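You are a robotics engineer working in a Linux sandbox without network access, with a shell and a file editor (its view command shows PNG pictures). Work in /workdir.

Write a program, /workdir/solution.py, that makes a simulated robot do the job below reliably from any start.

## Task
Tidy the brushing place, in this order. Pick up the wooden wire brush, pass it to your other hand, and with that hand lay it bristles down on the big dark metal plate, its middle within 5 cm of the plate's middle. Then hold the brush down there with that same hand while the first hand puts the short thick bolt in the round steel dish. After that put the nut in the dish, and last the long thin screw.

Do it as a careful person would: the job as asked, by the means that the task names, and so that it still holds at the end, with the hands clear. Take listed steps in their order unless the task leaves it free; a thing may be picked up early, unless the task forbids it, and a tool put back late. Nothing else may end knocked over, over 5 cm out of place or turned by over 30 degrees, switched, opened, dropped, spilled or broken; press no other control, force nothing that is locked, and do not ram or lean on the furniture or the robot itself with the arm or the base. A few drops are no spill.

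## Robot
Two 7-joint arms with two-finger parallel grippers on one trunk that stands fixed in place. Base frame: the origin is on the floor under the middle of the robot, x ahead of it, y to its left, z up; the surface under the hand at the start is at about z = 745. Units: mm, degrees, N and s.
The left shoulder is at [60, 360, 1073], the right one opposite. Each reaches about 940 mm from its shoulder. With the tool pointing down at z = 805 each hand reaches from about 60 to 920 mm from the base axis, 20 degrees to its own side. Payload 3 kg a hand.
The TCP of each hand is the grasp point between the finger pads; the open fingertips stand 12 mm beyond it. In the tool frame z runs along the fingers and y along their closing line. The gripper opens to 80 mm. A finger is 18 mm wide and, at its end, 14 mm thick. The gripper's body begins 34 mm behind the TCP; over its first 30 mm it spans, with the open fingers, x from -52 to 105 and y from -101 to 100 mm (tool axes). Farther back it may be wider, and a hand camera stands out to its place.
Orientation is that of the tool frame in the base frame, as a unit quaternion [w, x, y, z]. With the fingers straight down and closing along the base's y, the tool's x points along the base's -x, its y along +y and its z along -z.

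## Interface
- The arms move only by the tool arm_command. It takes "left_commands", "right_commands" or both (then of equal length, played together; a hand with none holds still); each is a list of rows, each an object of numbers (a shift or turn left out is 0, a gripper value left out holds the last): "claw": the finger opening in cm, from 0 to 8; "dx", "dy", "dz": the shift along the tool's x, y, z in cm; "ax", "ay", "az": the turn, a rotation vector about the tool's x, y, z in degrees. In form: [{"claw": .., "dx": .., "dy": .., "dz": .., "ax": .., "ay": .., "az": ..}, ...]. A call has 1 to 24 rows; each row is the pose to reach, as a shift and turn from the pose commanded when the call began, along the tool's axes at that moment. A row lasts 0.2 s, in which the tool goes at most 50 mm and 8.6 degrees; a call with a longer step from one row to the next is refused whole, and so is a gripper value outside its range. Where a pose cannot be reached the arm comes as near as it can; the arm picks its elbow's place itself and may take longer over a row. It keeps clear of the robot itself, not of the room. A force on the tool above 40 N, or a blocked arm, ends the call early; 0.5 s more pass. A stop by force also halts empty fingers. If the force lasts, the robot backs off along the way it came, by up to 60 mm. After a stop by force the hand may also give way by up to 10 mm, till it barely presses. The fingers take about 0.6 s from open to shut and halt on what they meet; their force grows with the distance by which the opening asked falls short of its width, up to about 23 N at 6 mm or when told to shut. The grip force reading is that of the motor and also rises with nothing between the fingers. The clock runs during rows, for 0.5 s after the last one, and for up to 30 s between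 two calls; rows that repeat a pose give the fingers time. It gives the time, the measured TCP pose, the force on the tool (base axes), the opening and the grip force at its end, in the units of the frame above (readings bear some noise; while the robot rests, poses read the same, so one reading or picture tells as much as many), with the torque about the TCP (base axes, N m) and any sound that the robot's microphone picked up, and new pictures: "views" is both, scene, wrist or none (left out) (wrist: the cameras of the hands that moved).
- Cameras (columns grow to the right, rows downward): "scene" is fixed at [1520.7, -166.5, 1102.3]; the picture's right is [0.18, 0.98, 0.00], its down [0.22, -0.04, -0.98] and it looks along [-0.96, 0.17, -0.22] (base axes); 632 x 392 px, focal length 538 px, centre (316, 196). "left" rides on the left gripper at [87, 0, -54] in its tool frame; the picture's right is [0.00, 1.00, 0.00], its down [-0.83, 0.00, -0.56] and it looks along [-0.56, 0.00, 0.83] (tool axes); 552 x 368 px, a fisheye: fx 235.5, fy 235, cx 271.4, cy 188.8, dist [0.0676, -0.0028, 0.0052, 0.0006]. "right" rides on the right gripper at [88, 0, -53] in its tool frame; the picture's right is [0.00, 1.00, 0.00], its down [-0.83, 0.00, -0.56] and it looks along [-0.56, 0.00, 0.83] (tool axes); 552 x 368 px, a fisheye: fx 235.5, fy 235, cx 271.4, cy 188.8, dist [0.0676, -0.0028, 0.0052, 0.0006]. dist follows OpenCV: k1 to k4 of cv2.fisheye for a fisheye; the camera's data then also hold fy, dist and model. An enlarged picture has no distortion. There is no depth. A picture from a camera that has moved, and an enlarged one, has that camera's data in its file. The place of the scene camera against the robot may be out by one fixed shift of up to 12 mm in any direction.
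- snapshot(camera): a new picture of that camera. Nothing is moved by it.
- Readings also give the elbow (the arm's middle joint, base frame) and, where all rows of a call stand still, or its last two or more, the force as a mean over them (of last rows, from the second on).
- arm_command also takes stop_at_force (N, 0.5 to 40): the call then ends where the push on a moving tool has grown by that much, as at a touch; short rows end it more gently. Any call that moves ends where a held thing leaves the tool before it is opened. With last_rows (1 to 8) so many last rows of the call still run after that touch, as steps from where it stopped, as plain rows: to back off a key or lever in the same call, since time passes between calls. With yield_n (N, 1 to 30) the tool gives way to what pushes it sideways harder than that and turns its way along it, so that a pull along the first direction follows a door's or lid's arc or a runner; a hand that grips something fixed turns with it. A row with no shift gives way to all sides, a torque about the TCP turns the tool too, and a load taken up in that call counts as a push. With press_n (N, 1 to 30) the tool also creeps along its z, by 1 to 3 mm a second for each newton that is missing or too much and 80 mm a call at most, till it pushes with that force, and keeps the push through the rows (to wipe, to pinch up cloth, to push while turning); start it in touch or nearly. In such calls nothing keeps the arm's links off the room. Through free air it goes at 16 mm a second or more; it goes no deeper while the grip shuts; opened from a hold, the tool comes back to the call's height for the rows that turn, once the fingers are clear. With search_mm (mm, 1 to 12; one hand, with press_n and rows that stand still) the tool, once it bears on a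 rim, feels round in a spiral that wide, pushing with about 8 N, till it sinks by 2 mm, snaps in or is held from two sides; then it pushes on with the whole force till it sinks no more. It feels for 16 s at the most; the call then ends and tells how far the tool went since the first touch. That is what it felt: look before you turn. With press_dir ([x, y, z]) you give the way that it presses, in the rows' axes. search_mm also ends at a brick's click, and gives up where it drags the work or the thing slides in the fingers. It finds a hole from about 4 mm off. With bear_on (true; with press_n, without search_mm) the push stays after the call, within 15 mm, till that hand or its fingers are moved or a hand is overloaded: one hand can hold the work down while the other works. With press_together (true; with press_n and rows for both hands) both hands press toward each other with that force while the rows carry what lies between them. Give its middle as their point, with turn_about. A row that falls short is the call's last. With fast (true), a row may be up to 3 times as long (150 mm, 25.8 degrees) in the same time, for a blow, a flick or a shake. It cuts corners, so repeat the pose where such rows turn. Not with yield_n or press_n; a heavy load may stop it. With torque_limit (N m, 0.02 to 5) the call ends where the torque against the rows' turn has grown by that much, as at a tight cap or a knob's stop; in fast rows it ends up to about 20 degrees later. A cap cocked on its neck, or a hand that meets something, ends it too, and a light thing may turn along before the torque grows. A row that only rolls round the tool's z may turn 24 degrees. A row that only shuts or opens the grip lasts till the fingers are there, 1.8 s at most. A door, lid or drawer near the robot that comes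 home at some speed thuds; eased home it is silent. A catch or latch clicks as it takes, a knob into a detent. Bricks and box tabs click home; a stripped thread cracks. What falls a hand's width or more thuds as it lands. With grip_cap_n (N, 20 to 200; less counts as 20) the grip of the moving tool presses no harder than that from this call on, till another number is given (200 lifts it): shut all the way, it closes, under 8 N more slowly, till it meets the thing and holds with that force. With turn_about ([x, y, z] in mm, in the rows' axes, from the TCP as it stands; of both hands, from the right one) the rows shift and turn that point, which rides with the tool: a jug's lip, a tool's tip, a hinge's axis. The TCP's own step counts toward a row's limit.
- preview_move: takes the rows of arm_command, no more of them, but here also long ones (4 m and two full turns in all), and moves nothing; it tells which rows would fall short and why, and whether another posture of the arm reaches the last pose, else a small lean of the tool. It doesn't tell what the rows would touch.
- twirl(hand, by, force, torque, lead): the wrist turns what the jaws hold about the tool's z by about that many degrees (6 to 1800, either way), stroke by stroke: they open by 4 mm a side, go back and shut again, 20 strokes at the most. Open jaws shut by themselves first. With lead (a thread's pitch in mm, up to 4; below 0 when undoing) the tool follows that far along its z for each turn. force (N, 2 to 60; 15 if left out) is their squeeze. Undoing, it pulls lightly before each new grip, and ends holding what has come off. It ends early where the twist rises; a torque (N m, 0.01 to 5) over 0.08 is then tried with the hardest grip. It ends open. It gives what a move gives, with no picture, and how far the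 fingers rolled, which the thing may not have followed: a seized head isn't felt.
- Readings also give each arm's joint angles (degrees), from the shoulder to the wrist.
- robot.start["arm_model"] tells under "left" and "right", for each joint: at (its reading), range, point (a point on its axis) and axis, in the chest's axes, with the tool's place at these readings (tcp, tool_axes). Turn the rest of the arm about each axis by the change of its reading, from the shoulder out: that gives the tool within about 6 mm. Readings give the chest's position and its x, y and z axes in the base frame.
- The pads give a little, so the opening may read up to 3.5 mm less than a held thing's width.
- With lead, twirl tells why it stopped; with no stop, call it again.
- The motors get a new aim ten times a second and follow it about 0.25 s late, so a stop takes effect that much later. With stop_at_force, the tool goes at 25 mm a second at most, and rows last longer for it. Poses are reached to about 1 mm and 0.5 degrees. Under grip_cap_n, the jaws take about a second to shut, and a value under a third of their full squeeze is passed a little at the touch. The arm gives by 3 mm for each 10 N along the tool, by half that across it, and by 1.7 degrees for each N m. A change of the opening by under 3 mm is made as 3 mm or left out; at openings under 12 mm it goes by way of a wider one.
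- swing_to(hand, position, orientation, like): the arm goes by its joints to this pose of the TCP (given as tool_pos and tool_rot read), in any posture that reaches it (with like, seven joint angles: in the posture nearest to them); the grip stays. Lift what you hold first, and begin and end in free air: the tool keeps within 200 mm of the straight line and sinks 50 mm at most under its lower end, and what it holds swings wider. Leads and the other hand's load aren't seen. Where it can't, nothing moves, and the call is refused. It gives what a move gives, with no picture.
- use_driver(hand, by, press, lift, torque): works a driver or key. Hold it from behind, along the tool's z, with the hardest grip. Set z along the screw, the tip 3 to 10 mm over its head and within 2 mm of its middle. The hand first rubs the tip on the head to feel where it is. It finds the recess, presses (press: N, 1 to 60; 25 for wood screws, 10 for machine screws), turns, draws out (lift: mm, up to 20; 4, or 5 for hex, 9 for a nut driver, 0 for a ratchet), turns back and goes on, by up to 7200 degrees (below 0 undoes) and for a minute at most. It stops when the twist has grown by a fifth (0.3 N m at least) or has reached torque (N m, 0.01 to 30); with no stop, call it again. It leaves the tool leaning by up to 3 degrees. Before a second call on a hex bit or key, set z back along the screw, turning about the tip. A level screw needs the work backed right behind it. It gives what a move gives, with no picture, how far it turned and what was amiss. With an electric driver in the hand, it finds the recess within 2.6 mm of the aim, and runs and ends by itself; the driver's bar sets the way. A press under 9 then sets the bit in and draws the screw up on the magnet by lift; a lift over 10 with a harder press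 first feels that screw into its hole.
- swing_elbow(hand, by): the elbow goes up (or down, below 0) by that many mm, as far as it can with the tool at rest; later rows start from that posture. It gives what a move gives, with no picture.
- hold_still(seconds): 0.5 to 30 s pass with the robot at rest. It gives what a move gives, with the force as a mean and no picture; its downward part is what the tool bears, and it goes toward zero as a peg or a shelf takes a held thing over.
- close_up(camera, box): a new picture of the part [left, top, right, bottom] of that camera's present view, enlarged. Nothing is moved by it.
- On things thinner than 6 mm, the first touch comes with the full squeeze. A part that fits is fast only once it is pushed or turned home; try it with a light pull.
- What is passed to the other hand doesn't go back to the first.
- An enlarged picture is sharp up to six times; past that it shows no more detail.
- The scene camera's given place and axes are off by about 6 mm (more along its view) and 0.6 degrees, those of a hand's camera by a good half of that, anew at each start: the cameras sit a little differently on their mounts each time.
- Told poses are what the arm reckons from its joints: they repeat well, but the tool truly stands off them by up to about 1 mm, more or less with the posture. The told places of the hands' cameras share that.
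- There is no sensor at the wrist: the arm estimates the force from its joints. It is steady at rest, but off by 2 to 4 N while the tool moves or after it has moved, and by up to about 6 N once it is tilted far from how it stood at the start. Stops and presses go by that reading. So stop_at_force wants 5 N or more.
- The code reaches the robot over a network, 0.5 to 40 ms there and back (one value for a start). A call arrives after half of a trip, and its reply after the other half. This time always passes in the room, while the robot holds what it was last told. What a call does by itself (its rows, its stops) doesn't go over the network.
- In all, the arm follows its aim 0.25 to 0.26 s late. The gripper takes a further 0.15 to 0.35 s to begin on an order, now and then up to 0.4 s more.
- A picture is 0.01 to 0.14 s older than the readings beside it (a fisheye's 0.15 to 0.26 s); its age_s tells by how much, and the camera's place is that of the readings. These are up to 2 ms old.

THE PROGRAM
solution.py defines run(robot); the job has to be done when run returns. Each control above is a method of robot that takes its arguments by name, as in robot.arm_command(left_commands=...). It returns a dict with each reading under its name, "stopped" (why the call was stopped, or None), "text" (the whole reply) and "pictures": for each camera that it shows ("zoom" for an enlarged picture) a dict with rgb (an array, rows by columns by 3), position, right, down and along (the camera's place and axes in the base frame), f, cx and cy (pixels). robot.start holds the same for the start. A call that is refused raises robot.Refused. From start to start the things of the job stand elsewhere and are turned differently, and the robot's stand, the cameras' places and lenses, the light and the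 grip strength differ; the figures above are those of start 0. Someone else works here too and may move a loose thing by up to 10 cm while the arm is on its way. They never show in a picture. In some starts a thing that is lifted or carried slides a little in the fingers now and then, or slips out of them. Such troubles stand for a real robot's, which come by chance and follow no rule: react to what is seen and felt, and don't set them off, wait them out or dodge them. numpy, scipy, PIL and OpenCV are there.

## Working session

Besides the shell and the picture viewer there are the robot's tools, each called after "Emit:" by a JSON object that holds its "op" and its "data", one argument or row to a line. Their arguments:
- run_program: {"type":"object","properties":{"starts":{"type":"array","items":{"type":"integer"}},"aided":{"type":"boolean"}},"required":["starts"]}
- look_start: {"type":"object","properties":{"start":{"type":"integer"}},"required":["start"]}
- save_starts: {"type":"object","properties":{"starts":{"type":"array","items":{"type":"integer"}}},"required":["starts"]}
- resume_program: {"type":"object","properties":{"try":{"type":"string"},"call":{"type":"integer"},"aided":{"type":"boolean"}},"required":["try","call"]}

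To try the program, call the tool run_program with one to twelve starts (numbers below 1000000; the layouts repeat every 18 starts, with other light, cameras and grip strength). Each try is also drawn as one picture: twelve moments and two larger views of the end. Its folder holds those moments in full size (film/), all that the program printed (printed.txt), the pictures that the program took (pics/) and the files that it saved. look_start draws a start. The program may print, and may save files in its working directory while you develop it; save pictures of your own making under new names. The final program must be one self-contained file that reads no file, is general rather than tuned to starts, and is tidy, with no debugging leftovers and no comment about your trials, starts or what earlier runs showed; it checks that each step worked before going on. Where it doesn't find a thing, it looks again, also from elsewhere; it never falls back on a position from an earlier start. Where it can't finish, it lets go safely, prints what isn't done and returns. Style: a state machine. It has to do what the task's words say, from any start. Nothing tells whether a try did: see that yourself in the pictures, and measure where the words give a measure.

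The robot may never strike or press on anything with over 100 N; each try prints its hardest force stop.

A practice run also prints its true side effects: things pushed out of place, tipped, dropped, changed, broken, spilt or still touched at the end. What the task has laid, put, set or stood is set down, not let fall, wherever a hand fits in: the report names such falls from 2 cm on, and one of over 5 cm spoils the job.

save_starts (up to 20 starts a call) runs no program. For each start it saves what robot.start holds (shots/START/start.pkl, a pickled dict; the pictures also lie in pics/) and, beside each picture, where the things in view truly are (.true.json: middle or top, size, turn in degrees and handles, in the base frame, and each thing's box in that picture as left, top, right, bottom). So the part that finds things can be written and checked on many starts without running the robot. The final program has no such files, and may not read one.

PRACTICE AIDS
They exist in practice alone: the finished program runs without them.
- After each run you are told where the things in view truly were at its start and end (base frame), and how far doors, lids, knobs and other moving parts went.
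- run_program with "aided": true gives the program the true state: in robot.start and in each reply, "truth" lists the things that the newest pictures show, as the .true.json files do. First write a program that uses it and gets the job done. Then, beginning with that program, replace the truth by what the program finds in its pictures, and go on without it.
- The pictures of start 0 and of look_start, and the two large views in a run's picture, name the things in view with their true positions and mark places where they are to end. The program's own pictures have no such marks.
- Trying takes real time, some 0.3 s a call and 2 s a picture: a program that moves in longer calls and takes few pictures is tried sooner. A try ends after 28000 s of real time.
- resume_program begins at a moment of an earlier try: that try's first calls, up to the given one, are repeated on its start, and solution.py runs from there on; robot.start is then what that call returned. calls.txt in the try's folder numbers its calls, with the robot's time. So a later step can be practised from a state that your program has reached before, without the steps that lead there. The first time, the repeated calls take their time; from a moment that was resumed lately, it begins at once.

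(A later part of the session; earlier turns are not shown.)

```bash
cd /workdir && for s in 0 1 2 5 6 8 10; do echo "=========== $s"; cut -c1-260 runs/016_start$s/log.txt | head -70; done | head -330
```

```text
=========== 0
0s SURVEY wR 79.9 wL 79.9 FL [0.0, 0.0, 0.0] brush [671.0, 36.0, 765.0] 22.0 0
   spot r plate NONE 0.50
   spot l plate [537.5 381.5 761. ] [102.   0.   0.] ERR [-1.5 -1.5] 0.66
   spot r dish [ 745.8 -240.1  787. ] [0. 0. 0.] ERR [-2.2  0.9] 0.96
   spot l dish [ 745.8 -240.5  787. ] [0. 0. 0.] ERR [-2.2  0.5] 0.97
   spot r brush [670.3  37.4 774.5] [22.3  0.   0. ] ERR [-0.2  1.6  0. ] [0.3 0.  0. ] tilt 0 0.93 [8328, 6764]
   spot l brush [670.1  35.1 774.5] [22.4  0.   0. ] ERR [-1.2 -0.5  0. ] [0.4 0.  0. ] tilt 0 0.94 [7950, 5953]
   spot l plate [540.  381.6 761. ] [102.   0.   0.] ERR [ 1.  -1.4] 0.88
   spot r dish [ 747.8 -241.8  787. ] [0. 0. 0.] ERR [-0.2 -0.8] 0.97
   contents 0 []
16s FIND_BRUSH wR 79.9 wL 79.9 FL [-0.3, -2.3, -0.7] brush [671.0, 36.0, 765.0] 22.0 0
   spot r brush [671.4  36.3 774.5] [22.3  0.   0. ] ERR [0.5 0.2 0. ] [0.3 0.  0. ] tilt 0 0.97 [6829, 4778]
20s GRIP_BRUSH wR 79.9 wL 79.9 FL [1.4, 1.1, 0.0] brush [671.0, 36.0, 765.0] 22.0 0
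   find_brush_near [674.8  37.6 774.5] [22.2  0.   0. ] ERR [4.2 0.1 0. ] [0.2 0.  0. ] tilt 0 0.97
27s PASS_BRUSH wR 29.9 wL 79.9 FL [1.5, 0.6, 0.1] brush [671.0, 35.0, 765.0] 22.0 0
  DROP right [648.7   6.6 827.4] [-138.8   10.1  137.2]
  !! Trouble dropped on purpose
37s RECOVER wR 56.1 wL 79.9 FL [0.0, -0.6, 1.6] brush [573.0, 18.0, 763.0] 58.0 178
38s FIND_BRUSH wR 56.1 wL 79.9 FL [-1.1, -0.4, 1.0] brush [573.0, 18.0, 763.0] 58.0 178
   spot r brush [572.8  20.4 753.8] [ 58.7   1.  180. ] ERR [ 2.  -1.1 -0.3] [-0.6 -1.  -2. ] tilt 178 0.73 [3711, 2518]
   spot r brush [573.9  19.2 753.8] [ 57.8   1.  180. ] ERR [ 1.5  0.4 -0.3] [ 0.3 -1.  -2. ] tilt 178 0.76 [3550, 1812]
44s TURN_UP wR 79.9 wL 79.9 FL [-0.3, -3.7, 1.8] brush [573.0, 18.0, 763.0] 58.0 178
   find_brush_near [574.8  19.  753.8] [ 58.   1. 180.] ERR [ 1.8  1.4 -0.3] [ 0.1 -1.  -2. ] tilt 178 0.97
68s FIND_BRUSH wR 79.9 wL 79.9 FL [0.0, -0.2, 0.4] brush [536.0, 41.0, 759.0] 62.0 83
   spot r brush [544.8  38.9 760.4] [62.1 -0.  83. ] ERR [ 2.3  0.3 -0.7] [0.  0.1 0. ] tilt 83 0.93 [4464, 2595]
72s TURN_UP wR 79.9 wL 79.9 FL [0.9, -0.8, -0.2] brush [536.0, 41.0, 759.0] 62.0 83
   find_brush_near [545.9  38.5 760.4] [62.4 -0.  83. ] ERR [2.5 0.1 0.5] [0.1 0.4 0. ] tilt 83 0.92
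96s FIND_BRUSH wR 79.6 wL 79.9 FL [-0.5, -0.7, 1.2] brush [523.0, 36.0, 759.0] 64.0 83
   spot r brush [531.2  34.7 760.4] [63.8 -0.  83. ] ERR [ 2.4  0.4 -1.5] [-0.  -0.2  0. ] tilt 83 0.94 [4458, 2539]
100s TURN_UP wR 79.6 wL 79.9 FL [-0.2, 0.5, 0.3] brush [523.0, 36.0, 759.0] 64.0 83
   find_brush_near [532.2  33.7 760.4] [64.1  0.  83. ] ERR [ 2.   0.2 -0.1] [0.  0.1 0. ] tilt 83 0.92
124s FIND_BRUSH wR 79.9 wL 79.9 FL [-0.8, -3.8, -0.7] brush [513.0, 26.0, 759.0] 68.0 83
   spot r brush [521.9  24.4 760.4] [67.7  0.  83. ] ERR [ 1.9  0.3 -0.5] [-0.  -0.3  0. ] tilt 83 0.94 [4276, 2450]
128s TURN_UP wR 79.9 wL 79.9 FL [0.2, -0.8, -0.8] brush [513.0, 26.0, 759.0] 68.0 83
   find_brush_near [523.1  24.6 760.4] [68.2  0.  83. ] ERR [2.4 0.1 0.5] [0.  0.2 0. ] tilt 83 0.92
154s FIND_BRUSH wR 79.9 wL 79.9 FL [1.1, 0.6, 0.7] brush [495.0, 37.0, 765.0] 57.0 0
   spot r brush [495.1  38.8 774.5] [56.6  0.   0. ] ERR [1.6 0.9 0. ] [-0.4  0.   0. ] tilt 0 0.97 [6856, 4803]
158s GRIP_BRUSH wR 79.9 wL 79.9 FL [0.4, -2.2, 1.4] brush [495.0, 37.0, 765.0] 57.0 0
   find_brush_near [498.2  41.5 774.5] [56.6  0.   0. ] ERR [ 5.5 -0.3  0. ] [-0.4  0.   0. ] tilt 0 0.97
166s PASS_BRUSH wR 29.6 wL 79.9 FL [-0.2, -1.1, -0.1] brush [496.0, 36.0, 765.0] 57.0 0
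     stop: stopped in row 6 (right hand): the held thing left the tool; the commanded pose is now the F [0.6, -0.4, 0.4] [0.4, -0.7, 1.8]
   move failed right goal [600.1 -45.  816.8] [ -90.    14.  -179.9] at [554.    1.6 816.8] [-106.2   13.9  179.8] spare 135 [64.7, 35.4, -28.2, 116.8, 53.4, 29.3, -78.0]
  !! Trouble stopped in row 6 (right hand): the held thing left the tool
168s RECOVER wR 0.0 wL 79.9 FL [0.6, -0.4, 0.4] brush [524.0, 9.0, 765.0] 70.0 0
171s FIND_BRUSH wR 16.0 wL 79.9 FL [0.4, -0.3, 0.4] brush [524.0, 9.0, 765.0] 70.0 0
   spot r brush [523.6  10.7 774.5] [69.7  0.   0. ] ERR [1.4 1.  0. ] [-0.3  0.   0. ] tilt 0 0.97 [6895, 4920]
175s GRIP_BRUSH wR 79.9 wL 79.9 FL [2.5, -1.5, 0.9] brush [524.0, 9.0, 765.0] 70.0 0
   find_brush_near [526.5  14.6 774.5] [69.5  0.   0. ] ERR [ 6.1 -0.4  0. ] [-0.5  0.   0. ] tilt 0 0.98
183s PASS_BRUSH wR 29.6 wL 79.9 FL [0.1, -2.4, 0.3] brush [525.0, 9.0, 765.0] 70.0 0
   find_held_brush [600.4 -61.4 817. ] [89.7  0.6  0.1] ERR [ 0.6 -0.4  0.5] [-0.3  0.6  0.1] tilt 0 0.97
   move failed left goal [601.1  60.8 872. ] [  89.8   20.6 -179.9] at [476.2  80.9 894.2] [ 92.9   0.9 179.8] spare 134 [29.5, 8.5, 4.2, 137.7, 0.1, 33.1, -53.5]
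  !! Trouble the left arm fell short
191s RECOVER wR 29.6 wL 56.1 FL [0.4, -2.7, 1.5] brush [600.0, -62.0, 807.0] 90.0 0
     stop: stopped in row 5 (right hand): the force on the tool changed by as much as was asked; the  F [-0.1, -0.2, 1.2] [-0.3, 0.0, 1.2]
209s FIND_BRUSH wR 45.6 wL 56.1 FL [0.1, -0.4, 2.3] brush [524.0, 9.0, 765.0] 70.0 0
   spot r brush [523.6  10.8 774.5] [70.3  0.   0. ] ERR [1.5 1.  0. ] [0.3 0.  0. ] tilt 0 0.97 [6944, 4945]
   spot r brush [524.5  10.2 774.5] [70.2  0.   0. ] ERR [ 1.3 -0.   0. ] [0.2 0.  0. ] tilt 0 0.97 [6900, 4881]
217s GRIP_BRUSH wR 79.6 wL 56.1 FL [-0.2, -1.5, 0.1] brush [524.0, 9.0, 765.0] 70.0 0
   find_brush_near NONE 0.96
  !! Trouble the brush is no longer where it was seen
222s RECOVER wR 55.8 wL 56.1 FL [-1.1, -1.8, -0.9] brush [480.0, -72.0, 765.0] 69.0 0
224s FIND_BRUSH wR 55.8 wL 56.1 FL [1.1, -2.7, 0.2] brush [480.0, -72.0, 765.0] 69.0 0
   spot r brush [480.  -71.4 774.5] [68.8  0.   0. ] ERR [0.5 0.2 0. ] [-0.2  0.   0. ] tilt 0 0.98 [6780, 4852]
   spot r brush [480.5 -70.9 774.5] [68.7  0.   0. ] ERR [ 1.2 -0.1  0. ] [-0.3  0.   0. ] tilt 0 0.97 [6930, 4919]
230s GRIP_BRUSH wR 79.6 wL 56.1 FL [1.5, -2.5, 0.0] brush [480.0, -72.0, 765.0] 69.0 0
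   find_brush_near [482.9 -67.7 774.5] [68.4  0.   0. ] ERR [ 5.1 -1.2  0. ] [-0.6  0.   0. ] tilt 0 0.97
238s PASS_BRUSH wR 29.6 wL 56.1 FL [-0.5, -1.2, -0.6] brush [481.0, -73.0, 765.0] 69.0 0
   find_held_brush [600.  -60.1 815.9] [89.9 -0.2  0.1] ERR [ 0.9 -0.  -0.6] [-0.1 -0.2  0.1] tilt 0 0.97
   move failed left goal [600.4  61.2 872.6] [  89.9   19.8 -179.9] at [479.1  82.1 893.2] [  93.3    1.3 -179.8] spare 134 [27.8, 8.9, 5.4, 137.3, 0.6, 33.1, -54.0]
  !! Trouble the left arm fell short
=========== 1
0s SURVEY wR 80.0 wL 80.0 FL [0.0, 0.0, 0.0] brush [851.0, -149.0, 765.0] -124.0 0
   spot r plate NONE 0.50
   spot l plate [538. 250. 761.] [72.  0.  0.] ERR [-7. -7.] 0.88
   spot r dish [ 754.5 -492.5  787. ] [0. 0. 0.] ERR [-6.5 -0.5] 0.76
   spot l dish [ 764.2 -498.   787. ] [0. 0. 0.] ERR [ 3.2 -6. ] 0.81
   spot r brush [ 850.  -153.1  774.5] [-125.1    0.     0. ] ERR [3.9 1.5 0. ] [-1.1  0.   0. ] tilt 0 0.92 [6572, 6174]
   spot l brush [ 846.8 -152.7  774.5] [-123.2    0.     0. ] ERR [ 5.4 -1.4  0. ] [0.8 0.  0. ] tilt 0 0.87 [8014, 7505]
   spot l plate [543.  253.7 761. ] [72.  0.  0.] ERR [-2.  -3.3] 0.88
   spot r dish [ 759.3 -492.7  787. ] [0. 0. 0.] ERR [-1.7 -0.7] 0.98
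   contents 0 []
16s FIND_BRUSH wR 80.0 wL 80.0 FL [0.1, 1.0, 0.8] brush [851.0, -149.0, 765.0] -124.0 0
   spot r brush [ 850.3 -150.6  774.5] [-123.9    0.     0. ] ERR [1.7 0.4 0. ] [0.1 0.  0. ] tilt 0 0.97 [7452, 5605]
21s GRIP_BRUSH wR 80.0 wL 80.0 FL [0.2, 0.0, -1.1] brush [851.0, -149.0, 765.0] -124.0 0
   find_brush_near [ 851.1 -150.2  774.5] [-123.9    0.     0. ] ERR [0.9 0.8 0. ] [0.1 0.  0. ] tilt 0 0.97
30s PASS_BRUSH wR 29.4 wL 80.0 FL [1.2, -0.4, -1.1] brush [851.0, -149.0, 765.0] -123.0 0
  DROP right [ 777.  -216.8  829.1] [-134.7   14.1  135.8]
  !! Trouble dropped on purpose
38s RECOVER wR 55.5 wL 80.0 FL [1.4, -0.1, -2.0] brush [886.0, -190.0, 763.0] -132.0 178
39s FIND_BRUSH wR 55.5 wL 80.0 FL [1.6, -0.3, -1.3] brush [886.0, -190.0, 763.0] -132.0 178
   spot r brush [ 878.4 -186.3  760.4] [-133.8    0.    83. ] ERR [ 2.4  8.  -6.6] [  1.8  -0.1 -95. ] tilt 178 0.73 [4578, 4322]
   spot r brush [ 878.1 -188.3  760.4] [-134.6    0.    83. ] ERR [ 4.   6.9 -6.6] [  2.6  -0.1 -95. ] tilt 178 0.71 [3966, 3872]
46s TURN_UP wR 79.7 wL 80.0 FL [0.9, -0.1, -0.5] brush [886.0, -190.0, 763.0] -132.0 178
46s DRAW_NEARER wR 79.7 wL 80.0 FL [0.9, -0.1, -0.5] brush [886.0, -190.0, 763.0] -132.0 178
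  !! Stuck the brush is out of reach
=========== 2
0s SURVEY wR 80.0 wL 80.0 FL [0.0, 0.0, 0.0] brush [657.0, -95.0, 765.0] -168.0 0
   spot r plate NONE 0.50
   spot l plate [522.7 212.9 761. ] [75.  0.  0.] ERR [-0.3 -2.1] 0.86
   spot r dish [ 906.7 -195.1  787. ] [0. 0. 0.] ERR [-0.3 -1.1] 0.93
   spot l dish NONE 0.50
   spot r brush [655.4 -95.1 774.5] [-167.4    0.     0. ] ERR [ 1.5 -0.3  0. ] [0.6 0.  0. ] tilt 0 0.94 [7485, 5248]
   spot l brush [655.9 -96.5 774.5] [-168.3    0.     0. ] ERR [1.4 1.2 0. ] [-0.3  0.   0. ] tilt 0 0.92 [8560, 7106]
   spot l plate [523.7 217.9 761. ] [75.  0.  0.] ERR [0.7 2.9] 0.86
   spot r dish [ 904.8 -194.6  787. ] [0. 0. 0.] ERR [-2.2 -0.6] 0.97
   contents 0 []
18s FIND_BRUSH wR 80.0 wL 80.0 FL [0.2, -0.3, 2.2] brush [657.0, -95.0, 765.0] -168.0 0
   spot r brush [655.8 -94.6 774.5] [-167.8    0.     0. ] ERR [ 1.1 -0.6  0. ] [0.2 0.  0. ] tilt 0 0.97 [6905, 4909]
21s GRIP_BRUSH wR 80.0 wL 80.0 FL [-0.1, -0.4, 1.8] brush [657.0, -95.0, 765.0] -168.0 0
   find_brush_near [656.7 -94.8 774.5] [-167.7    0.     0. ] ERR [ 0.2 -0.3  0. ] [0.3 0.  0. ] tilt 0 0.98
29s PASS_BRUSH wR 29.8 wL 80.0 FL [-0.3, -0.4, 2.4] brush [657.0, -95.0, 765.0] -168.0 0
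  DROP right [570.9 -94.  830. ] [-130.    14.1 -136. ]
  !! Trouble dropped on purpose
38s RECOVER wR 55.7 wL 80.0 FL [-0.4, -1.1, 1.9] brush [682.0, -73.0, 763.0] -139.0 178
38s FIND_BRUSH wR 55.7 wL 80.0 FL [-0.9, -1.4, 1.3] brush [682.0, -73.0, 763.0] -139.0 178
   spot r brush [674.1 -73.6 774.5] [-139.2    0.     0. ] ERR [  6.3   5.1 -20.8] [   0.2   -0.  -178. ] tilt 178 0.82 [4598, 3755]
   spot r brush [673.4 -76.7 774.5] [-139.1    0.     0. ] ERR [  8.9   3.3 -20.9] [   0.1   -0.  -178. ] tilt 178 0.81 [4444, 3320]
45s GRIP_BRUSH wR 79.7 wL 80.0 FL [0.1, -1.2, 1.2] brush [682.0, -73.0, 763.0] -139.0 178
   find_brush_near NONE 0.13
  !! Trouble the brush is no longer where it was seen
48s RECOVER wR 55.7 wL 80.0 FL [-0.2, -0.6, 1.1] brush [682.0, -73.0, 763.0] -139.0 178
51s FIND_BRUSH wR 55.7 wL 80.0 FL [-0.2, -1.1, 1.0] brush [682.0, -73.0, 763.0] -139.0 178
   spot r brush [672.7 -77.4 774.5] [-139.1    0.     0. ] ERR [  9.9   3.2 -20.9] [   0.1   -0.  -178. ] tilt 178 0.82 [4484, 3235]
54s GRIP_BRUSH wR 79.7 wL 80.0 FL [0.2, -1.6, 1.6] brush [682.0, -73.0, 763.0] -139.0 178
   find_brush_near NONE 0.13
  !! Trouble the brush is no longer where it was seen
58s RECOVER wR 55.7 wL 80.0 FL [0.5, -1.4, 1.0] brush [682.0, -73.0, 763.0] -139.0 178
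60s FIND_BRUSH wR 55.7 wL 80.0 FL [0.4, -1.2, 1.3] brush [682.0, -73.0, 763.0] -139.0 178
   spot r brush [671.2 -78.9 774.5] [-139.1    0.     0. ] ERR [ 12.    3.  -20.9] [   0.1   -0.  -178. ] tilt 178 0.80 [4299, 3076]
63s GRIP_BRUSH wR 79.7 wL 80.0 FL [0.4, -1.4, 0.8] brush [682.0, -73.0, 763.0] -139.0 178
   find_brush_near NONE 0.14
  !! Trouble the brush is no longer where it was seen
66s RECOVER wR 55.7 wL 80.0 FL [0.9, -1.5, 1.0] brush [682.0, -73.0, 763.0] -139.0 178
68s FIND_BRUSH wR 55.7 wL 80.0 FL [1.3, -1.3, 0.8] brush [682.0, -73.0, 763.0] -139.0 178
   spot r brush [674.9 -76.5 774.5] [-138.6    0.     0. ] ERR [  7.7   2.4 -20.9] [  -0.4    0.  -178. ] tilt 178 0.83 [4742, 3434]
72s GRIP_BRUSH wR 79.7 wL 80.0 FL [0.3, -0.6, 0.9] brush [682.0, -73.0, 763.0] -139.0 178
   find_brush_near NONE 0.14
  !! Trouble the brush is no longer where it was seen
76s RECOVER wR 55.7 wL 80.0 FL [0.5, -1.1, 0.5] brush [682.0, -73.0, 763.0] -139.0 178
78s FIND_BRUSH wR 55.7 wL 80.0 FL [0.5, -1.1, 0.4] brush [682.0, -73.0, 763.0] -139.0 178
   spot r brush [676.8 -74.7 774.5] [-138.7    0.     0. ] ERR [  5.1   2.5 -20.9] [  -0.3    0.  -178. ] tilt 178 0.79 [4155, 3051]
81s GRIP_BRUSH wR 79.7 wL 80.0 FL [-0.6, -0.2, 0.5] brush [682.0, -73.0, 763.0] -139.0 178
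   find_brush_near NONE 0.15
  !! Trouble the brush is no longer where it was seen
85s RECOVER wR 55.7 wL 80.0 FL [0.0, -1.5, 1.2] brush [682.0, -73.0, 763.0] -139.0 178
87s FIND_BRUSH wR 55.7 wL 80.0 FL [0.3, -0.7, 0.9] brush [682.0, -73.0, 763.0] -139.0 178
   spot r brush [672.2 -77.9 774.5] [-139.2    0.     0. ] ERR [ 10.6   3.1 -20.9] [   0.2   -0.  -178. ] tilt 178 0.83 [4627, 3434]
90s GRIP_BRUSH wR 79.7 wL 80.0 FL [0.1, -1.2, 0.9] brush [682.0, -73.0, 763.0] -139.0 178
   find_brush_near NONE 0.14
  !! Trouble the brush is no longer where it was seen
94s RECOVER wR 55.7 wL 80.0 FL [-0.4, -1.6, 1.8] brush [682.0, -73.0, 763.0] -139.0 178
96s FIND_BRUSH wR 55.7 wL 80.0 FL [0.1, -1.4, 0.8] brush [682.0, -73.0, 763.0] -139.0 178
   spot r brush [673.3 -77.1 774.5] [-138.9    0.     0. ] ERR [  9.3   3.  -20.9] [  -0.1    0.  -178. ] tilt 178 0.81 [4408, 3256]
99s GRIP_BRUSH wR 79.7 wL 80.0 FL [-0.5, -1.3, 0.2] brush [682.0, -73.0, 763.0] -139.0 178
   find_brush_near NONE 0.15
  !! Trouble the brush is no longer where it was seen
103s RECOVER wR 55.7 wL 80.0 FL [0.0, -1.3, 0.6] brush [682.0, -73.0, 763.0] -139.0 178
105s FIND_BRUSH wR 55.7 wL 80.0 FL [-0.2, -1.0, 0.3] brush [682.0, -73.0, 763.0] -139.0 178
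   spot r brush [675.6 -75.9 774.5] [-138.8    0.     0. ] ERR [  6.8   2.4 -20.9] [  -0.2    0.  -178. ] tilt 178 0.80 [4302, 3121]
108s GRIP_BRUSH wR 79.7 wL 80.0 FL [-0.2, -0.9, 1.8] brush [682.0, -73.0, 763.0] -139.0 178
   find_brush_near NONE 0.13
  !! Trouble the brush is no longer where it was seen
112s RECOVER wR 55.7 wL 80.0 FL [-0.3, -1.0, 2.0] brush [682.0, -73.0, 763.0] -139.0 178
114s FIND_BRUSH wR 55.7 wL 80.0 FL [-0.1, -1.0, 1.7] brush [682.0, -73.0, 763.0] -139.0 178
   spot r brush [673.3 -76.8 774.5] [-139.1    0.     0. ] ERR [  9.1   3.3 -20.9] [   0.1   -0.  -178. ] tilt 178 0.81 [4407, 3171]
117s GRIP_BRUSH wR 79.7 wL 80.0 FL [0.0, -0.8, 0.8] brush [682.0, -73.0, 763.0] -139.0 178
=========== 5
0s SURVEY wR 80.0 wL 80.0 FL [0.0, 0.0, 0.0] brush [737.0, 35.0, 765.0] 5.0 0
   spot r plate NONE 0.50
   spot l plate [569.8 343.5 761. ] [99.  0.  0.] ERR [ 3.8 -4.5] 0.79
   spot r dish [ 808. -320.  787.] [0. 0. 0.] ERR [-1. -1.] 0.96
   spot l dish [ 807.1 -322.5  787. ] [0. 0. 0.] ERR [-1.9 -3.5] 0.95
   spot r brush [731.4  30.5 774.5] [5. 0. 0.] ERR [-5.9 -4.   0. ] [0. 0. 0.] tilt 0 0.91 [10578, 9755]
   spot l brush [737.4  32.9 774.5] [4.5 0.  0. ] ERR [ 0.2 -2.1  0. ] [-0.5  0.   0. ] tilt 0 0.95 [7404, 5215]
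   spot l plate [567.3 349.  761. ] [96.  0.  0.] ERR [1.3 1. ] 0.93
   spot r dish [ 807.7 -321.   787. ] [0. 0. 0.] ERR [-1.3 -2. ] 0.97
   contents 22 [22]
17s FIND_BRUSH wR 80.0 wL 80.0 FL [-0.9, 3.2, 1.4] brush [737.0, 35.0, 765.0] 5.0 0
   spot r brush [738.4  34.6 774.5] [5.3 0.  0. ] ERR [ 1.4 -0.5  0. ] [0.3 0.  0. ] tilt 0 0.97 [7008, 4901]
21s GRIP_BRUSH wR 80.0 wL 80.0 FL [0.5, 1.2, 0.9] brush [737.0, 35.0, 765.0] 5.0 0
   find_brush_near [741.1  35.4 774.5] [5. 0. 0.] ERR [4.1 0.  0. ] [-0.  0.  0.] tilt 0 0.98
29s PASS_BRUSH wR 29.6 wL 80.0 FL [-0.1, 0.4, 0.9] brush [737.0, 35.0, 765.0] 5.0 0
  DROP right [630.4 -27.9 830.2] [ -97.5   10.6 -137.3]
  !! Trouble dropped on purpose
39s RECOVER wR 55.6 wL 80.0 FL [-1.9, 1.7, 0.3] brush [709.0, -93.0, 759.0] 70.0 83
40s FIND_BRUSH wR 55.6 wL 80.0 FL [0.3, 0.4, 0.8] brush [709.0, -93.0, 759.0] 70.0 83
   spot r brush [700.7 -89.9 760.4] [ 70.2   0.  -83. ] ERR [ 0.1 -0.3 -0.5] [ 0.  -0.2 -0. ] tilt 83 0.95 [6414, 3848]
   spot r brush [700.6 -90.3 760.4] [ 70.4   0.  -83. ] ERR [-0.4 -0.3 -0.6] [ 0.  -0.4 -0. ] tilt 83 0.94 [5490, 2984]
47s TURN_UP wR 79.7 wL 80.0 FL [-0.5, 2.5, -0.9] brush [709.0, -93.0, 759.0] 70.0 83
   find_brush_near [699.7 -88.  760.4] [ 70.2   0.  -83. ] ERR [ 1.5 -0.1  1.1] [ 0.  -0.2 -0. ] tilt 83 0.92
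73s FIND_BRUSH wR 80.0 wL 80.0 FL [0.3, 4.3, 0.5] brush [679.0, -77.0, 763.0] 67.0 178
   spot r brush [680.6 -75.9 753.8] [ 67.1   1.  180. ] ERR [ 1.6  0.7 -0.3] [-0.2 -1.   2. ] tilt 178 0.77 [3829, 2070]
78s TURN_UP wR 80.0 wL 80.0 FL [0.1, 2.3, 0.3] brush [679.0, -77.0, 763.0] 67.0 178
   find_brush_near [677.5 -76.2 753.8] [ 67.3   1.  180. ] ERR [ 0.1 -2.  -0.4] [-0.3 -1.   2. ] tilt 178 0.96
102s FIND_BRUSH wR 79.6 wL 80.0 FL [0.3, 1.5, 0.7] brush [656.0, -60.0, 759.0] 78.0 83
   spot r brush [664.5 -62.4 760.4] [79.  0. 83.] ERR [-0.6  0.3 -0.6] [0.1 1.  0. ] tilt 83 0.90 [4384, 2482]
107s TURN_UP wR 79.6 wL 80.0 FL [0.5, 1.5, 0.7] brush [656.0, -60.0, 759.0] 78.0 83
   find_brush_near [662.7 -61.7 760.4] [78.9  0.  83. ] ERR [-0.3  0.5 -2.4] [0.1 0.9 0. ] tilt 83 0.92
     stop: stopped in row 4 (right hand): the arm was blocked (forearm on something outside); the com F [-1.0, 0.7, 0.6] [1.2, -1.5, -1.1]
   move failed right goal [ 616.  -155.5  847.3] [-101.  -17. -107.] at [ 616.5 -156.4  845. ] [-100.6  -15.4 -108.9] spare 124 [95.6, 80.1, -55.3, 131.3, 47.7, -24.0, -56.7]
  !! Trouble stopped in row 4 (right hand): the arm was blocked (forearm on something outside)
122s RECOVER wR 13.5 wL 80.0 FL [-1.0, 0.7, 0.6] brush [634.0, -51.0, 806.0] 79.0 23
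     stop: stopped in row 2 (right hand): the arm was blocked (forearm on something outside); the com F [-1.1, 0.0, 0.2] [0.6, -1.1, -0.5]
     stop: stopped in row 4 (right hand): the arm was blocked (forearm on something outside); the com F [-0.5, 0.4, -1.4] [1.4, -0.5, -0.9]
127s FIND_BRUSH wR 29.6 wL 80.0 FL [-0.1, 1.2, -2.2] brush [635.0, -50.0, 804.0] 82.0 18
   spot r brush [642.7 -32.7 774.5] [84.1  0.   0. ] ERR [ 0.4 -0.7  0. ] [0.1 0.  0. ] tilt 0 0.97 [6888, 4938]
132s GRIP_BRUSH wR 80.0 wL 80.0 FL [-1.1, 1.3, -1.0] brush [642.0, -33.0, 765.0] 84.0 0
   find_brush_near [641.2 -28.4 774.5] [83.8  0.   0. ] ERR [4.5 1.3 0. ] [-0.2  0.   0. ] tilt 0 0.97
141s PASS_BRUSH wR 29.6 wL 80.0 FL [0.7, 0.5, 0.7] brush [640.0, -33.0, 765.0] 83.0 0
   find_held_brush [599.4 -59.5 817.4] [89.8  0.5  0. ] ERR [ 1.5 -0.4  0.9] [-0.2  0.5  0. ] tilt 0 0.98
   move failed left goal [599.9  62.4 872.8] [  89.8   20.5 -180. ] at [510.8  80.8 889.3] [  93.5    6.9 -179.9] spare 134 [-7.6, 15.6, 37.5, 134.1, -7.1, 30.1, -52.0]
  !! Trouble the left arm fell short
149s RECOVER wR 29.6 wL 56.0 FL [-0.5, 1.4, 1.0] brush [600.0, -61.0, 807.0] 90.0 0
     stop: stopped in row 7 (right hand): the force on the tool changed by as much as was asked; the  F [-0.1, 0.9, 2.5] [0.9, -0.1, -0.6]
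167s FIND_BRUSH wR 45.8 wL 56.0 FL [-0.1, 1.0, 2.3] brush [641.0, -34.0, 765.0] 84.0 0
   spot r brush [641.3 -33.8 774.5] [84.1  0.   0. ] ERR [ 0.2 -0.3  0. ] [0.1 0.  0. ] tilt 0 0.95 [7299, 5359]
   spot r brush [640.8 -33.9 774.5] [84.1  0.   0. ] ERR [0.  0.2 0. ] [0.1 0.  0. ] tilt 0 0.96 [7125, 5162]
175s GRIP_BRUSH wR 79.7 wL 56.0 FL [-1.8, 1.3, 0.5] brush [641.0, -34.0, 765.0] 84.0 0
   find_brush_near [639.5 -29.3 774.5] [83.6  0.   0. ] ERR [4.5 1.9 0. ] [-0.4  0.   0. ] tilt 0 0.98
184s PASS_BRUSH wR 29.6 wL 56.0 FL [-0.7, 0.9, 1.6] brush [639.0, -34.0, 765.0] 83.0 0
   find_held_brush [600.9 -57.8 815.2] [90.  -0.9  0.2] ERR [ 1.2  0.1 -1.3] [ 0.  -0.9  0.2] tilt 0 0.98
   move failed left goal [601.   62.8 873.5] [  90.1   19.1 -179.8] at [501.9  83.2 890.6] [  93.7    4.9 -179.9] spare 134 [-10.1, 14.8, 40.4, 135.0, -10.3, 31.4, -48.5]
  !! Trouble the left arm fell short
191s RECOVER wR 29.6 wL 56.0 FL [0.6, 1.1, 0.8] brush [601.0, -59.0, 807.0] 90.0 0
     stop: stopped in row 6 (right hand): the force on the tool changed by as much as was asked; the  F [-0.9, 1.1, 1.2] [0.0, -0.4, 1.3]
209s FIND_BRUSH wR 45.8 wL 56.0 FL [-1.0, 2.1, 0.3] brush [639.0, -35.0, 765.0] 83.0 0
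   spot r brush [639.5 -35.2 774.5] [83.8  0.   0. ] ERR [-0.2 -0.5  0. ] [0.8 0.  0. ] tilt 0 0.95 [7277, 5368]
   spot r brush [639.6 -35.3 774.5] [83.8  0.   0. ] ERR [-0.2 -0.7  0. ] [0.8 0.  0. ] tilt 0 0.96 [7072, 5173]
216s GRIP_BRUSH wR 79.7 wL 56.0 FL [0.1, 0.5, -0.8] brush [639.0, -35.0, 765.0] 83.0 0
   find_brush_near [637.8 -30.6 774.5] [83.5  0.   0. ] ERR [4.2 1.7 0. ] [0.5 0.  0. ] tilt 0 0.97
224s PASS_BRUSH wR 29.6 wL 56.0 FL [-0.4, 0.7, 1.2] brush [637.0, -35.0, 765.0] 83.0 0
   find_held_brush [599.4 -58.8 815.6] [89.8 -0.4 -0.4] ERR [ 1.3 -0.4 -0.9] [ 0.8 -0.4 -0.4] tilt 0 0.98
   move failed left goal [599.6  62.4 872.8] [ 89.6  19.6 179.6] at [497.3  83.8 892.4] [  94.     4.6 -179.9] spare 134 [-11.4, 14.2, 42.0, 135.7, -10.6, 31.6, -47.7]
  !! Trouble the left arm fell short
231s RECOVER wR 29.6 wL 56.0 FL [-0.6, 1.5, -0.1] brush [599.0, -60.0, 807.0] 89.0 0
     stop: stopped in row 6 (right hand): the force on the tool changed by as much as was asked; the  F [-0.4, 1.8, 1.0] [0.8, 0.4, 1.4]
249s FIND_BRUSH wR 45.8 wL 56.0 FL [-0.7, 1.0, 0.3] brush [636.0, -36.0, 765.0] 83.0 0
=========== 6
0s SURVEY wR 80.0 wL 80.0 FL [0.0, 0.0, 0.0] brush [884.0, -202.0, 765.0] -165.0 0
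   spot r plate NONE 0.50
   spot l plate [632.1 296.6 761. ] [90.  0.  0.] ERR [-1.9 -1.4] 0.96
   spot r dish [ 766.  -482.5  787. ] [0. 0. 0.] ERR [-0.  -2.5] 0.93
   spot l dish [ 770.4 -478.4  787. ] [0. 0. 0.] ERR [4.4 1.6] 0.54
   spot r brush NONE 
   spot l brush [ 883.8 -200.5  774.5] [-164.1    0.     0. ] ERR [-0.2 -1.5  0. ] [0.9 0.  0. ] tilt 0 0.90 [5186, 4830]
   spot l plate [632.9 296.6 761. ] [90.  0.  0.] ERR [-1.1 -1.4] 0.99
   spot r dish [ 764.1 -480.3  787. ] [0. 0. 0.] ERR [-1.9 -0.3] 0.98
   contents 0 []
14s FIND_BRUSH wR 80.0 wL 80.0 FL [0.2, -1.4, 0.2] brush [884.0, -202.0, 765.0] -165.0 0
   spot r brush [ 882.7 -203.2  774.5] [-165.3    0.     0. ] ERR [1.6 0.8 0. ] [-0.3  0.   0. ] tilt 0 0.98 [7049, 5011]
19s GRIP_BRUSH wR 80.0 wL 80.0 FL [-1.3, -1.0, -0.2] brush [884.0, -202.0, 765.0] -165.0 0
   find_brush_near [ 881.7 -202.5  774.5] [-165.3    0.     0. ] ERR [ 2.4 -0.1  0. ] [-0.3  0.   0. ] tilt 0 0.97
27s PASS_BRUSH wR 29.9 wL 80.0 FL [-0.1, -0.7, -0.2] brush [884.0, -202.0, 765.0] -165.0 0
  DROP right [ 713.6 -157.8  829.4] [-149.6   14.6  135.8]
  !! Trouble dropped on purpose
36s RECOVER wR 55.9 wL 80.0 FL [0.9, -0.7, 0.1] brush [830.0, -149.0, 763.0] -149.0 178
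37s FIND_BRUSH wR 55.9 wL 80.0 FL [0.9, -1.1, 0.1] brush [830.0, -149.0, 763.0] -149.0 178
   spot r brush [ 827.9 -151.7  753.8] [-147.9    1.  -180. ] ERR [ 3.2 -1.6 -0.4] [-1.2 -1.   2. ] tilt 178 0.66 [3786, 3332]
   spot r brush [ 827.8 -151.5  753.8] [-148.1    1.   180. ] ERR [ 3.2 -1.4 -0.3] [-1. -1.  2.] tilt 178 0.62 [3060, 2514]
43s TURN_UP wR 79.8 wL 80.0 FL [0.3, -0.6, -0.3] brush [830.0, -149.0, 763.0] -149.0 178
43s DRAW_NEARER wR 79.8 wL 80.0 FL [0.3, -0.6, -0.3] brush [830.0, -149.0, 763.0] -149.0 178
  !! Stuck the brush is out of reach
=========== 8
0s SURVEY wR 79.9 wL 79.9 FL [0.0, 0.0, 0.0] brush [583.0, -40.0, 765.0] -11.0 0
   spot r plate NONE 0.50
   spot l plate [868.6 183.6 761. ] [0. 0. 0.] ERR [-6.4 -3.4] 0.92
   spot r dish [ 809.8 -396.1  787. ] [0. 0. 0.] ERR [-4.2  1.9] 0.95
   spot l dish [ 807.9 -393.4  787. ] [0. 0. 0.] ERR [-6.1  4.6] 0.80
   spot r brush [583.7 -38.2 774.5] [-10.8   0.    0. ] ERR [0.4 1.9 0. ] [0.2 0.  0. ] tilt 0 0.91 [9711, 8805]
   spot l brush [579.  -39.7 774.5] [-10.1   0.    0. ] ERR [-4.  -0.5  0. ] [0.9 0.  0. ] tilt 0 0.95 [6204, 4346]
   spot l plate [867.4 184.6 761. ] [0. 0. 0.] ERR [-7.6 -2.4] 0.89
   spot r dish [ 812.2 -397.3  787. ] [0. 0. 0.] ERR [-1.8  0.7] 0.98
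   contents 0 []
19s FIND_BRUSH wR 79.9 wL 79.9 FL [0.7, 1.4, -0.5] brush [583.0, -40.0, 765.0] -11.0 0
   spot r brush [582.7 -40.1 774.5] [-10.6   0.    0. ] ERR [-0.3 -0.2  0. ] [0.4 0.  0. ] tilt 0 0.97 [7050, 5042]
23s GRIP_BRUSH wR 79.9 wL 79.9 FL [1.3, 0.8, -2.3] brush [583.0, -40.0, 765.0] -11.0 0
   find_brush_near [584.1 -40.3 774.5] [-10.4   0.    0. ] ERR [ 1.1 -0.1  0. ] [0.6 0.  0. ] tilt 0 0.97
32s PASS_BRUSH wR 29.6 wL 79.9 FL [-0.8, 0.2, -0.9] brush [583.0, -40.0, 765.0] -11.0 0
  DROP right [598.8 -44.6 829.7] [ -98.    10.3 -137.3]
  !! Trouble dropped on purpose
42s RECOVER wR 55.8 wL 79.9 FL [-1.4, -0.4, -1.5] brush [632.0, -86.0, 763.0] 111.0 178
43s FIND_BRUSH wR 55.8 wL 79.9 FL [-0.4, 0.1, -2.1] brush [632.0, -86.0, 763.0] 111.0 178
   spot r brush [627.8 -88.2 760.4] [114.4  -0.  -83. ] ERR [-0.6 -4.8 -7. ] [-3.4  0.1 99. ] tilt 178 0.69 [3948, 3940]
   spot r brush [630.8 -83.9 753.8] [110.5   1.  180. ] ERR [ 2.4 -0.7 -0.3] [ 0.4 -1.   2. ] tilt 178 0.69 [3910, 3454]
49s TURN_UP wR 79.6 wL 79.9 FL [-0.8, -0.5, -2.0] brush [632.0, -86.0, 763.0] 111.0 178
49s DRAW_NEARER wR 79.6 wL 79.9 FL [-0.8, -0.5, -2.0] brush [632.0, -86.0, 763.0] 111.0 178
   find_brush_near [633.4 -87.3 753.8] [111.3   1.  180. ] ERR [-1.7  0.5 -0.3] [-0.3 -1.   2. ] tilt 178 0.96
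63s FIND_BRUSH wR 56.4 wL 79.9 FL [0.5, -2.3, -1.5] brush [599.0, -14.0, 763.0] 111.0 178
   spot r brush [598.1 -12.3 753.8] [ 109.9    1.  -180. ] ERR [ 1.9 -0.5 -0.3] [ 1. -1.  2.] tilt 178 0.70 [3976, 3370]
68s TURN_UP wR 79.9 wL 79.9 FL [0.2, -0.9, -1.5] brush [599.0, -14.0, 763.0] 111.0 178
   find_brush_near [599.9 -16.1 753.8] [111.1   1.  180. ] ERR [-2.3 -0.2 -0.3] [-0.1 -1.   2. ] tilt 178 0.95
94s FIND_BRUSH wR 79.9 wL 79.9 FL [-0.2, 0.0, -1.8] brush [558.0, -26.0, 759.0] 119.0 83
   spot r brush [563.2 -21.2 760.4] [119.8   0.   83. ] ERR [ 1.6  0.5 -2.5] [0.1 0.8 0. ] tilt 83 0.89 [4670, 2912]
100s TURN_UP wR 79.9 wL 79.9 FL [-0.4, 1.7, -1.5] brush [558.0, -26.0, 759.0] 119.0 83
100s DRAW_NEARER wR 79.9 wL 79.9 FL [-0.4, 1.7, -1.5] brush [558.0, -26.0, 759.0] 119.0 83
   find_brush_near [567.  -23.3 760.4] [119.4   0.   83. ] ERR [-2.   0.2 -0.3] [0.  0.4 0. ] tilt 83 0.9
115s FIND_BRUSH wR 56.4 wL 79.9 FL [-0.6, 0.7, 1.0] brush [479.0, -42.0, 759.0] 118.0 83
   spot r brush [485.1 -38.9 760.4] [118.4   0.   83. ] ERR [-0.1  0.5 -2.6] [0.  0.4 0. ] tilt 83 0.87 [4719, 3360]
120s TURN_UP wR 79.9 wL 79.9 FL [-1.6, 0.4, -0.6] brush [479.0, -42.0, 759.0] 118.0 83
120s DRAW_NEARER wR 79.9 wL 79.9 FL [-1.6, 0.4, -0.6] brush [479.0, -42.0, 759.0] 118.0 83
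   find_brush_near [487.2 -40.2 760.4] [118.5   0.   83. ] ERR [-2.3  0.4 -1.3] [0.1 0.5 0. ] tilt 83 0.92
134s FIND_BRUSH wR 56.1 wL 79.9 FL [-1.4, 0.5, -0.6] brush [559.0, -42.0, 759.0] 117.0 83
   spot r brush [565.1 -37.9 760.4] [117.3   0.   83. ] ERR [ 0.9  0.5 -2.1] [0.  0.3 0. ] tilt 83 0.87 [4816, 3348]
139s TURN_UP wR 79.9 wL 79.9 FL [-0.1, -1.0, -1.5] brush [559.0, -42.0, 759.0] 117.0 83
139s DRAW_NEARER wR 79.9 wL 79.9 FL [-0.1, -1.0, -1.5] brush [559.0, -42.0, 759.0] 117.0 83
   find_brush_near [568.  -40.2 760.4] [117.   0.  83.] ERR [-2.5  0.3 -0.6] [0. 0. 0.] tilt 83 0.91
153s FIND_BRUSH wR 56.4 wL 79.9 FL [-0.4, -2.3, -2.4] brush [482.0, -31.0, 759.0] 115.0 83
   spot r brush [487.4 -28.  760.4] [115.1   0.   83. ] ERR [ 0.5  0.6 -3.2] [0.  0.1 0. ] tilt 83 0.88 [4897, 3349]
159s TURN_UP wR 79.9 wL 79.9 FL [-0.8, -1.9, -2.0] brush [482.0, -31.0, 759.0] 115.0 83
159s DRAW_NEARER wR 79.9 wL 79.9 FL [-0.8, -1.9, -2.0] brush [482.0, -31.0, 759.0] 115.0 83
  !! Stuck the brush is out of reach
=========== 10
0s SURVEY wR 80.0 wL 80.0 FL [0.0, 0.0, 0.0] brush [838.0, -39.0, 765.0] -14.0 0
   spot r plate NONE 0.50
   spot l plate [615.4 314.9 761. ] [120.   0.   0.] ERR [-4.6  0.9] 0.88
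   spot r dish [ 783.1 -379.7  787. ] [0. 0. 0.] ERR [-6.9 -0.7] 0.96
   spot l dish [ 781.8 -370.1  787. ] [0. 0. 0.] ERR [-8.2  8.9] 0.95
   spot r brush [841.9 -34.1 760.4] [-18.9   0.   83. ] ERR [  2.6   5.7 -14.1] [-4.9  0.  83. ] tilt 0 0.95 [6277, 6054]
   spot l brush [829.3 -36.3 774.5] [-14.   0.   0.] ERR [-9.1  0.6  0. ] [-0.  0.  0.] tilt 0 0.93 [6840, 4762]
   spot l plate [616.2 314.3 761. ] [120.   0.   0.] ERR [-3.8  0.3] 0.90
   spot r dish [ 786.5 -379.8  787. ] [0. 0. 0.] ERR [-3.5 -0.8] 0.97
   contents 0 []
15s FIND_BRUSH wR 80.0 wL 80.0 FL [0.6, -0.2, -0.9] brush [838.0, -39.0, 765.0] -14.0 0
   spot r brush [835.9 -40.7 774.5] [-14.2   0.    0. ] ERR [-1.6 -2.1  0. ] [-0.2  0.   0. ] tilt 0 0.95 [7349, 5208]
19s GRIP_BRUSH wR 80.0 wL 80.0 FL [1.6, 0.6, -1.0] brush [838.0, -39.0, 765.0] -14.0 0
19s DRAW_NEARER wR 80.0 wL 80.0 FL [1.6, 0.6, -1.0] brush [838.0, -39.0, 765.0] -14.0 0
   find_brush_near [838.5 -40.  774.5] [-14.2   0.    0. ] ERR [ 0.7 -0.8  0. ] [-0.2  0.   0. ] tilt 0 0.98
31s FIND_BRUSH wR 55.5 wL 80.0 FL [0.9, -0.8, -0.2] brush [757.0, -42.0, 765.0] -14.0 0
   spot r brush [755.5 -43.6 774.5] [-14.   0.   0.] ERR [-1.  -1.9  0. ] [0. 0. 0.] tilt 0 0.96 [7137, 5094]
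```

```bash
cd /workdir && for d in runs/01[1-6]_*; do [ -f $d/log.txt ] || continue; grep -n -A4 -E "left the tool|lost|not seen in" $d/log.txt | grep -E "RECOVER|move failed|!!" | sed "s|^|$d |" | cut -c1-230; done | grep -v "^.*!! Trouble stopped" | head -90; sed -n 20,60p runs/016_start10/log.txt | cut -c1-250; grep -n "fell short" -B3 runs/013_start11/log.txt | cut -c1-250
```

```text
runs/012_start10 36-74s RECOVER wR 0.0 wL 80.0 FL [0.6, 0.3, -0.6] brush [704.0, -32.0, 765.0] 33.0 0
runs/012_start10 87:  !! Trouble the right hand lost its load
runs/012_start10 88-208s RECOVER wR 4.2 wL 0.0 FL [-0.1, 1.1, 0.8] brush [618.0, 314.0, 781.0] 90.0 0
runs/012_start10 101:  !! Trouble the right hand lost its load
runs/012_start10 102-229s RECOVER wR 5.0 wL 16.0 FL [0.1, -0.4, 1.9] brush [618.0, 314.0, 781.0] 90.0 0
runs/012_start17 18-29s RECOVER wR 19.8 wL 80.1 FL [0.9, -0.3, -0.1] brush [557.0, -105.0, 765.0] 16.0 0
runs/013_start12 35-   move failed right goal [ 571.3 -170.1  807.4] [-179.8    0.3  179.8] at [ 571.1 -169.6  807.2] [-179.7    0.3  179.8] spare 85 t: 96.6
runs/013_start12 46-97s RECOVER wR 0.0 wL 0.0 FL [-1.8, 2.6, 11.9] brush [636.0, 144.0, 781.0] 90.0 0
runs/013_start6 35-   move failed right goal [ 768.  -451.7  807. ] [172.5   0.  180. ] at [ 692.  -332.6  807.3] [176.4  -0.2 179.5] spare 79 t: 88.4
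runs/013_start6 46-88s RECOVER wR 0.0 wL 0.0 FL [-1.7, 1.2, 12.4] brush [634.0, 292.0, 781.0] -90.0 0
runs/016_start0 42-   move failed right goal [600.1 -45.  816.8] [ -90.    14.  -179.9] at [554.    1.6 816.8] [-106.2   13.9  179.8] spare 135 [64.7, 35.4, -28.2, 116.8, 53.4, 29.3, -78.0]
runs/016_start0 44-168s RECOVER wR 0.0 wL 79.9 FL [0.6, -0.4, 0.4] brush [524.0, 9.0, 765.0] 70.0 0
runs/016_start10 22-   move failed right goal [768.9 -45.6 830.3] [165.8  14.1 179.8] at [769.1 -44.5 830.6] [165.8  14.1 179.6] spare 56 [28.6, 53.1, -4.7, 76.6, -8.0, 39.7, 46.0]
runs/016_start10 24-45s RECOVER wR 19.8 wL 80.0 FL [1.3, -0.3, 0.3] brush [750.0, 6.0, 763.0] -15.0 177
43s PASS_BRUSH wR 29.8 wL 80.0 FL [1.3, -0.1, 0.3] brush [757.0, -43.0, 765.0] -13.0 0
     stop: stopped in row 3 (right hand): the held thing left the tool; the commanded pose is now the F [1.3, -0.3, 0.3] [-0.8, -1.0, -0.7]
   move failed right goal [768.9 -45.6 830.3] [165.8  14.1 179.8] at [769.1 -44.5 830.6] [165.8  14.1 179.6] spare 56 [28.6, 53.1, -4.7, 76.6, -8.0, 39.7, 46.0]
  !! Trouble stopped in row 3 (right hand): the held thing left the tool
45s RECOVER wR 19.8 wL 80.0 FL [1.3, -0.3, 0.3] brush [750.0, 6.0, 763.0] -15.0 177
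48s FIND_BRUSH wR 16.0 wL 80.0 FL [1.4, -0.3, 0.2] brush [749.0, 5.0, 763.0] -15.0 178
   spot r brush [748.4   3.1 753.8] [-14.8   1.  180. ] ERR [-0.1  2.3 -0.4] [-0.2 -1.  -2. ] tilt 178 0.73 [4460, 3864]
   spot r brush [749.8   3.2 753.8] [-14.4   1.  180. ] ERR [ 1.3  1.8 -0.4] [-0.5 -1.  -2. ] tilt 178 0.77 [4528, 3083]
54s TURN_UP wR 80.0 wL 80.0 FL [2.9, 0.8, 1.0] brush [749.0, 5.0, 763.0] -15.0 178
   find_brush_near [748.3   4.7 753.8] [-15.4   1.  180. ] ERR [-0.6  0.8 -0.3] [ 0.5 -1.  -2. ] tilt 178 0.97
     stop: stopped in row 1 (right hand): the force on the tool passed its limit at 40 N (the reading F [0.7, 0.5, 0.4] [-0.4, -0.8, 2.1]
   move failed right goal [641.3  31.2 760. ] [165.6   0.  180. ] at [641.7  31.6 773. ] [165.8  -0.1 179.4] spare 57 [31.8, 50.2, 2.4, 88.3, -2.0, 41.2, 49.2]
  !! Trouble stopped in row 1 (right hand): the force on the tool passed its limit at 40 N (the readings are from after the stop)
61s RECOVER wR 55.8 wL 80.0 FL [0.7, 0.5, 0.4] brush [749.0, 5.0, 763.0] -15.0 178
64s FIND_BRUSH wR 56.0 wL 80.0 FL [1.8, -0.2, 0.5] brush [749.0, 5.0, 763.0] -15.0 178
   spot r brush [750.8   3.8 753.8] [-14.3   1.  180. ] ERR [ 2.   1.  -0.3] [-0.7 -1.  -2. ] tilt 178 0.75 [4428, 3304]
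67s TURN_UP wR 80.0 wL 80.0 FL [0.3, -1.0, 0.9] brush [749.0, 5.0, 763.0] -15.0 178
   find_brush_near [748.9   4.6 753.8] [-15.4   1.  180. ] ERR [-0.   0.7 -0.3] [ 0.5 -1.  -2. ] tilt 178 0.97
     stop: stopped in row 1 (right hand): the force on the tool changed by as much as was asked; the  F [-0.4, 0.7, 0.4] [-3.0, -1.4, -0.6]
   move failed right goal [642.2  31.5 760. ] [165.7   0.  180. ] at [642.2  32.3 773.5] [165.7   0.1 179.6] spare 57 [32.0, 50.2, 2.3, 88.1, -2.4, 41.4, 49.5]
  !! Trouble stopped in row 1 (right hand): the force on the tool changed by as much as was asked
74s RECOVER wR 56.0 wL 80.0 FL [-0.4, 0.7, 0.4] brush [749.0, 5.0, 763.0] -15.0 178
76s FIND_BRUSH wR 56.0 wL 80.0 FL [-0.8, 0.7, 1.0] brush [749.0, 5.0, 763.0] -15.0 178
   spot r brush [750.1   3.8 753.8] [-14.4   1.  180. ] ERR [ 1.4  1.2 -0.3] [-0.6 -1.  -2. ] tilt 178 0.78 [4610, 3202]
80s TURN_UP wR 80.0 wL 80.0 FL [1.2, -0.2, 0.2] brush [749.0, 5.0, 763.0] -15.0 178
   find_brush_near [750.3   4.3 753.8] [-15.4   1.  180. ] ERR [ 1.4  0.6 -0.3] [ 0.5 -1.  -2. ] tilt 178 0.97
     stop: stopped in row 1 (right hand): the force on the tool changed by as much as was asked; the  F [0.4, 0.1, -0.7] [-0.9, -1.0, 2.0]
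   move failed right goal [641.6  31.6 760. ] [165.6   0.  180. ] at [641.9  31.9 773.6] [165.5  -0.1 179.9] spare 57 [32.1, 50.3, 2.2, 87.9, -2.3, 41.9, 49.7]
  !! Trouble stopped in row 1 (right hand): the force on the tool changed by as much as was asked
87s RECOVER wR 56.0 wL 80.0 FL [0.4, 0.1, -0.7] brush [749.0, 5.0, 763.0] -15.0 178
89s FIND_BRUSH wR 56.0 wL 80.0 FL [1.1, -0.3, -0.1] brush [749.0, 5.0, 763.0] -15.0 178
   spot r brush [750.3   3.4 753.8] [-14.5   1.  180. ] ERR [ 1.7  1.5 -0.3] [-0.5 -1.  -2. ] tilt 178 0.76 [4442, 3268]
93s TURN_UP wR 80.0 wL 80.0 FL [0.4, -0.8, 0.5] brush [749.0, 5.0, 763.0] -15.0 178
   find_brush_near [748.2   4.9 753.8] [-15.5   1.  180. ] ERR [-0.8  0.6 -0.3] [ 0.5 -1.  -2. ] tilt 178 0.97
     stop: stopped in row 1 (right hand): the force on the tool changed by as much as was asked; the  F [0.3, -0.6, 1.1] [-0.5, -1.1, 0.5]
   move failed right goal [641.9  31.5 760. ] [165.5   0.  180. ] at [641.8  32.  773.7] [165.5   0.2 179.9] spare 57 [32.3, 50.2, 2.0, 88.1, -2.4, 41.5, 49.8]
  !! Trouble stopped in row 1 (right hand): the force on the tool changed by as much as was asked
100s RECOVER wR 56.0 wL 80.0 FL [0.3, -0.6, 1.1] brush [749.0, 5.0, 763.0] -15.0 178
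102s FIND_BRUSH wR 56.0 wL 80.0 FL [-0.1, -0.5, 0.2] brush [749.0, 5.0, 763.0] -15.0 178
   spot r brush [749.9   3.6 753.8] [-14.4   1.  180. ] ERR [ 1.2  1.4 -0.3] [-0.6 -1.  -2. ] tilt 178 0.78 [4595, 3175]
106s TURN_UP wR 80.0 wL 80.0 FL [0.1, -0.9, 0.7] brush [749.0, 5.0, 763.0] -15.0 178
22-left_grasp_force: 0.0
23-left_joint angles: [36.6, 9.8, -0.1, 135.1, -0.1, 35.4, -50.7]
24-left_elbow: [168.0, 280.1, 137 [36.6, 9.8, -0.1, 135.1, -0.1, 35.4, -50.7]
25:  !! Trouble the left arm fell short
```

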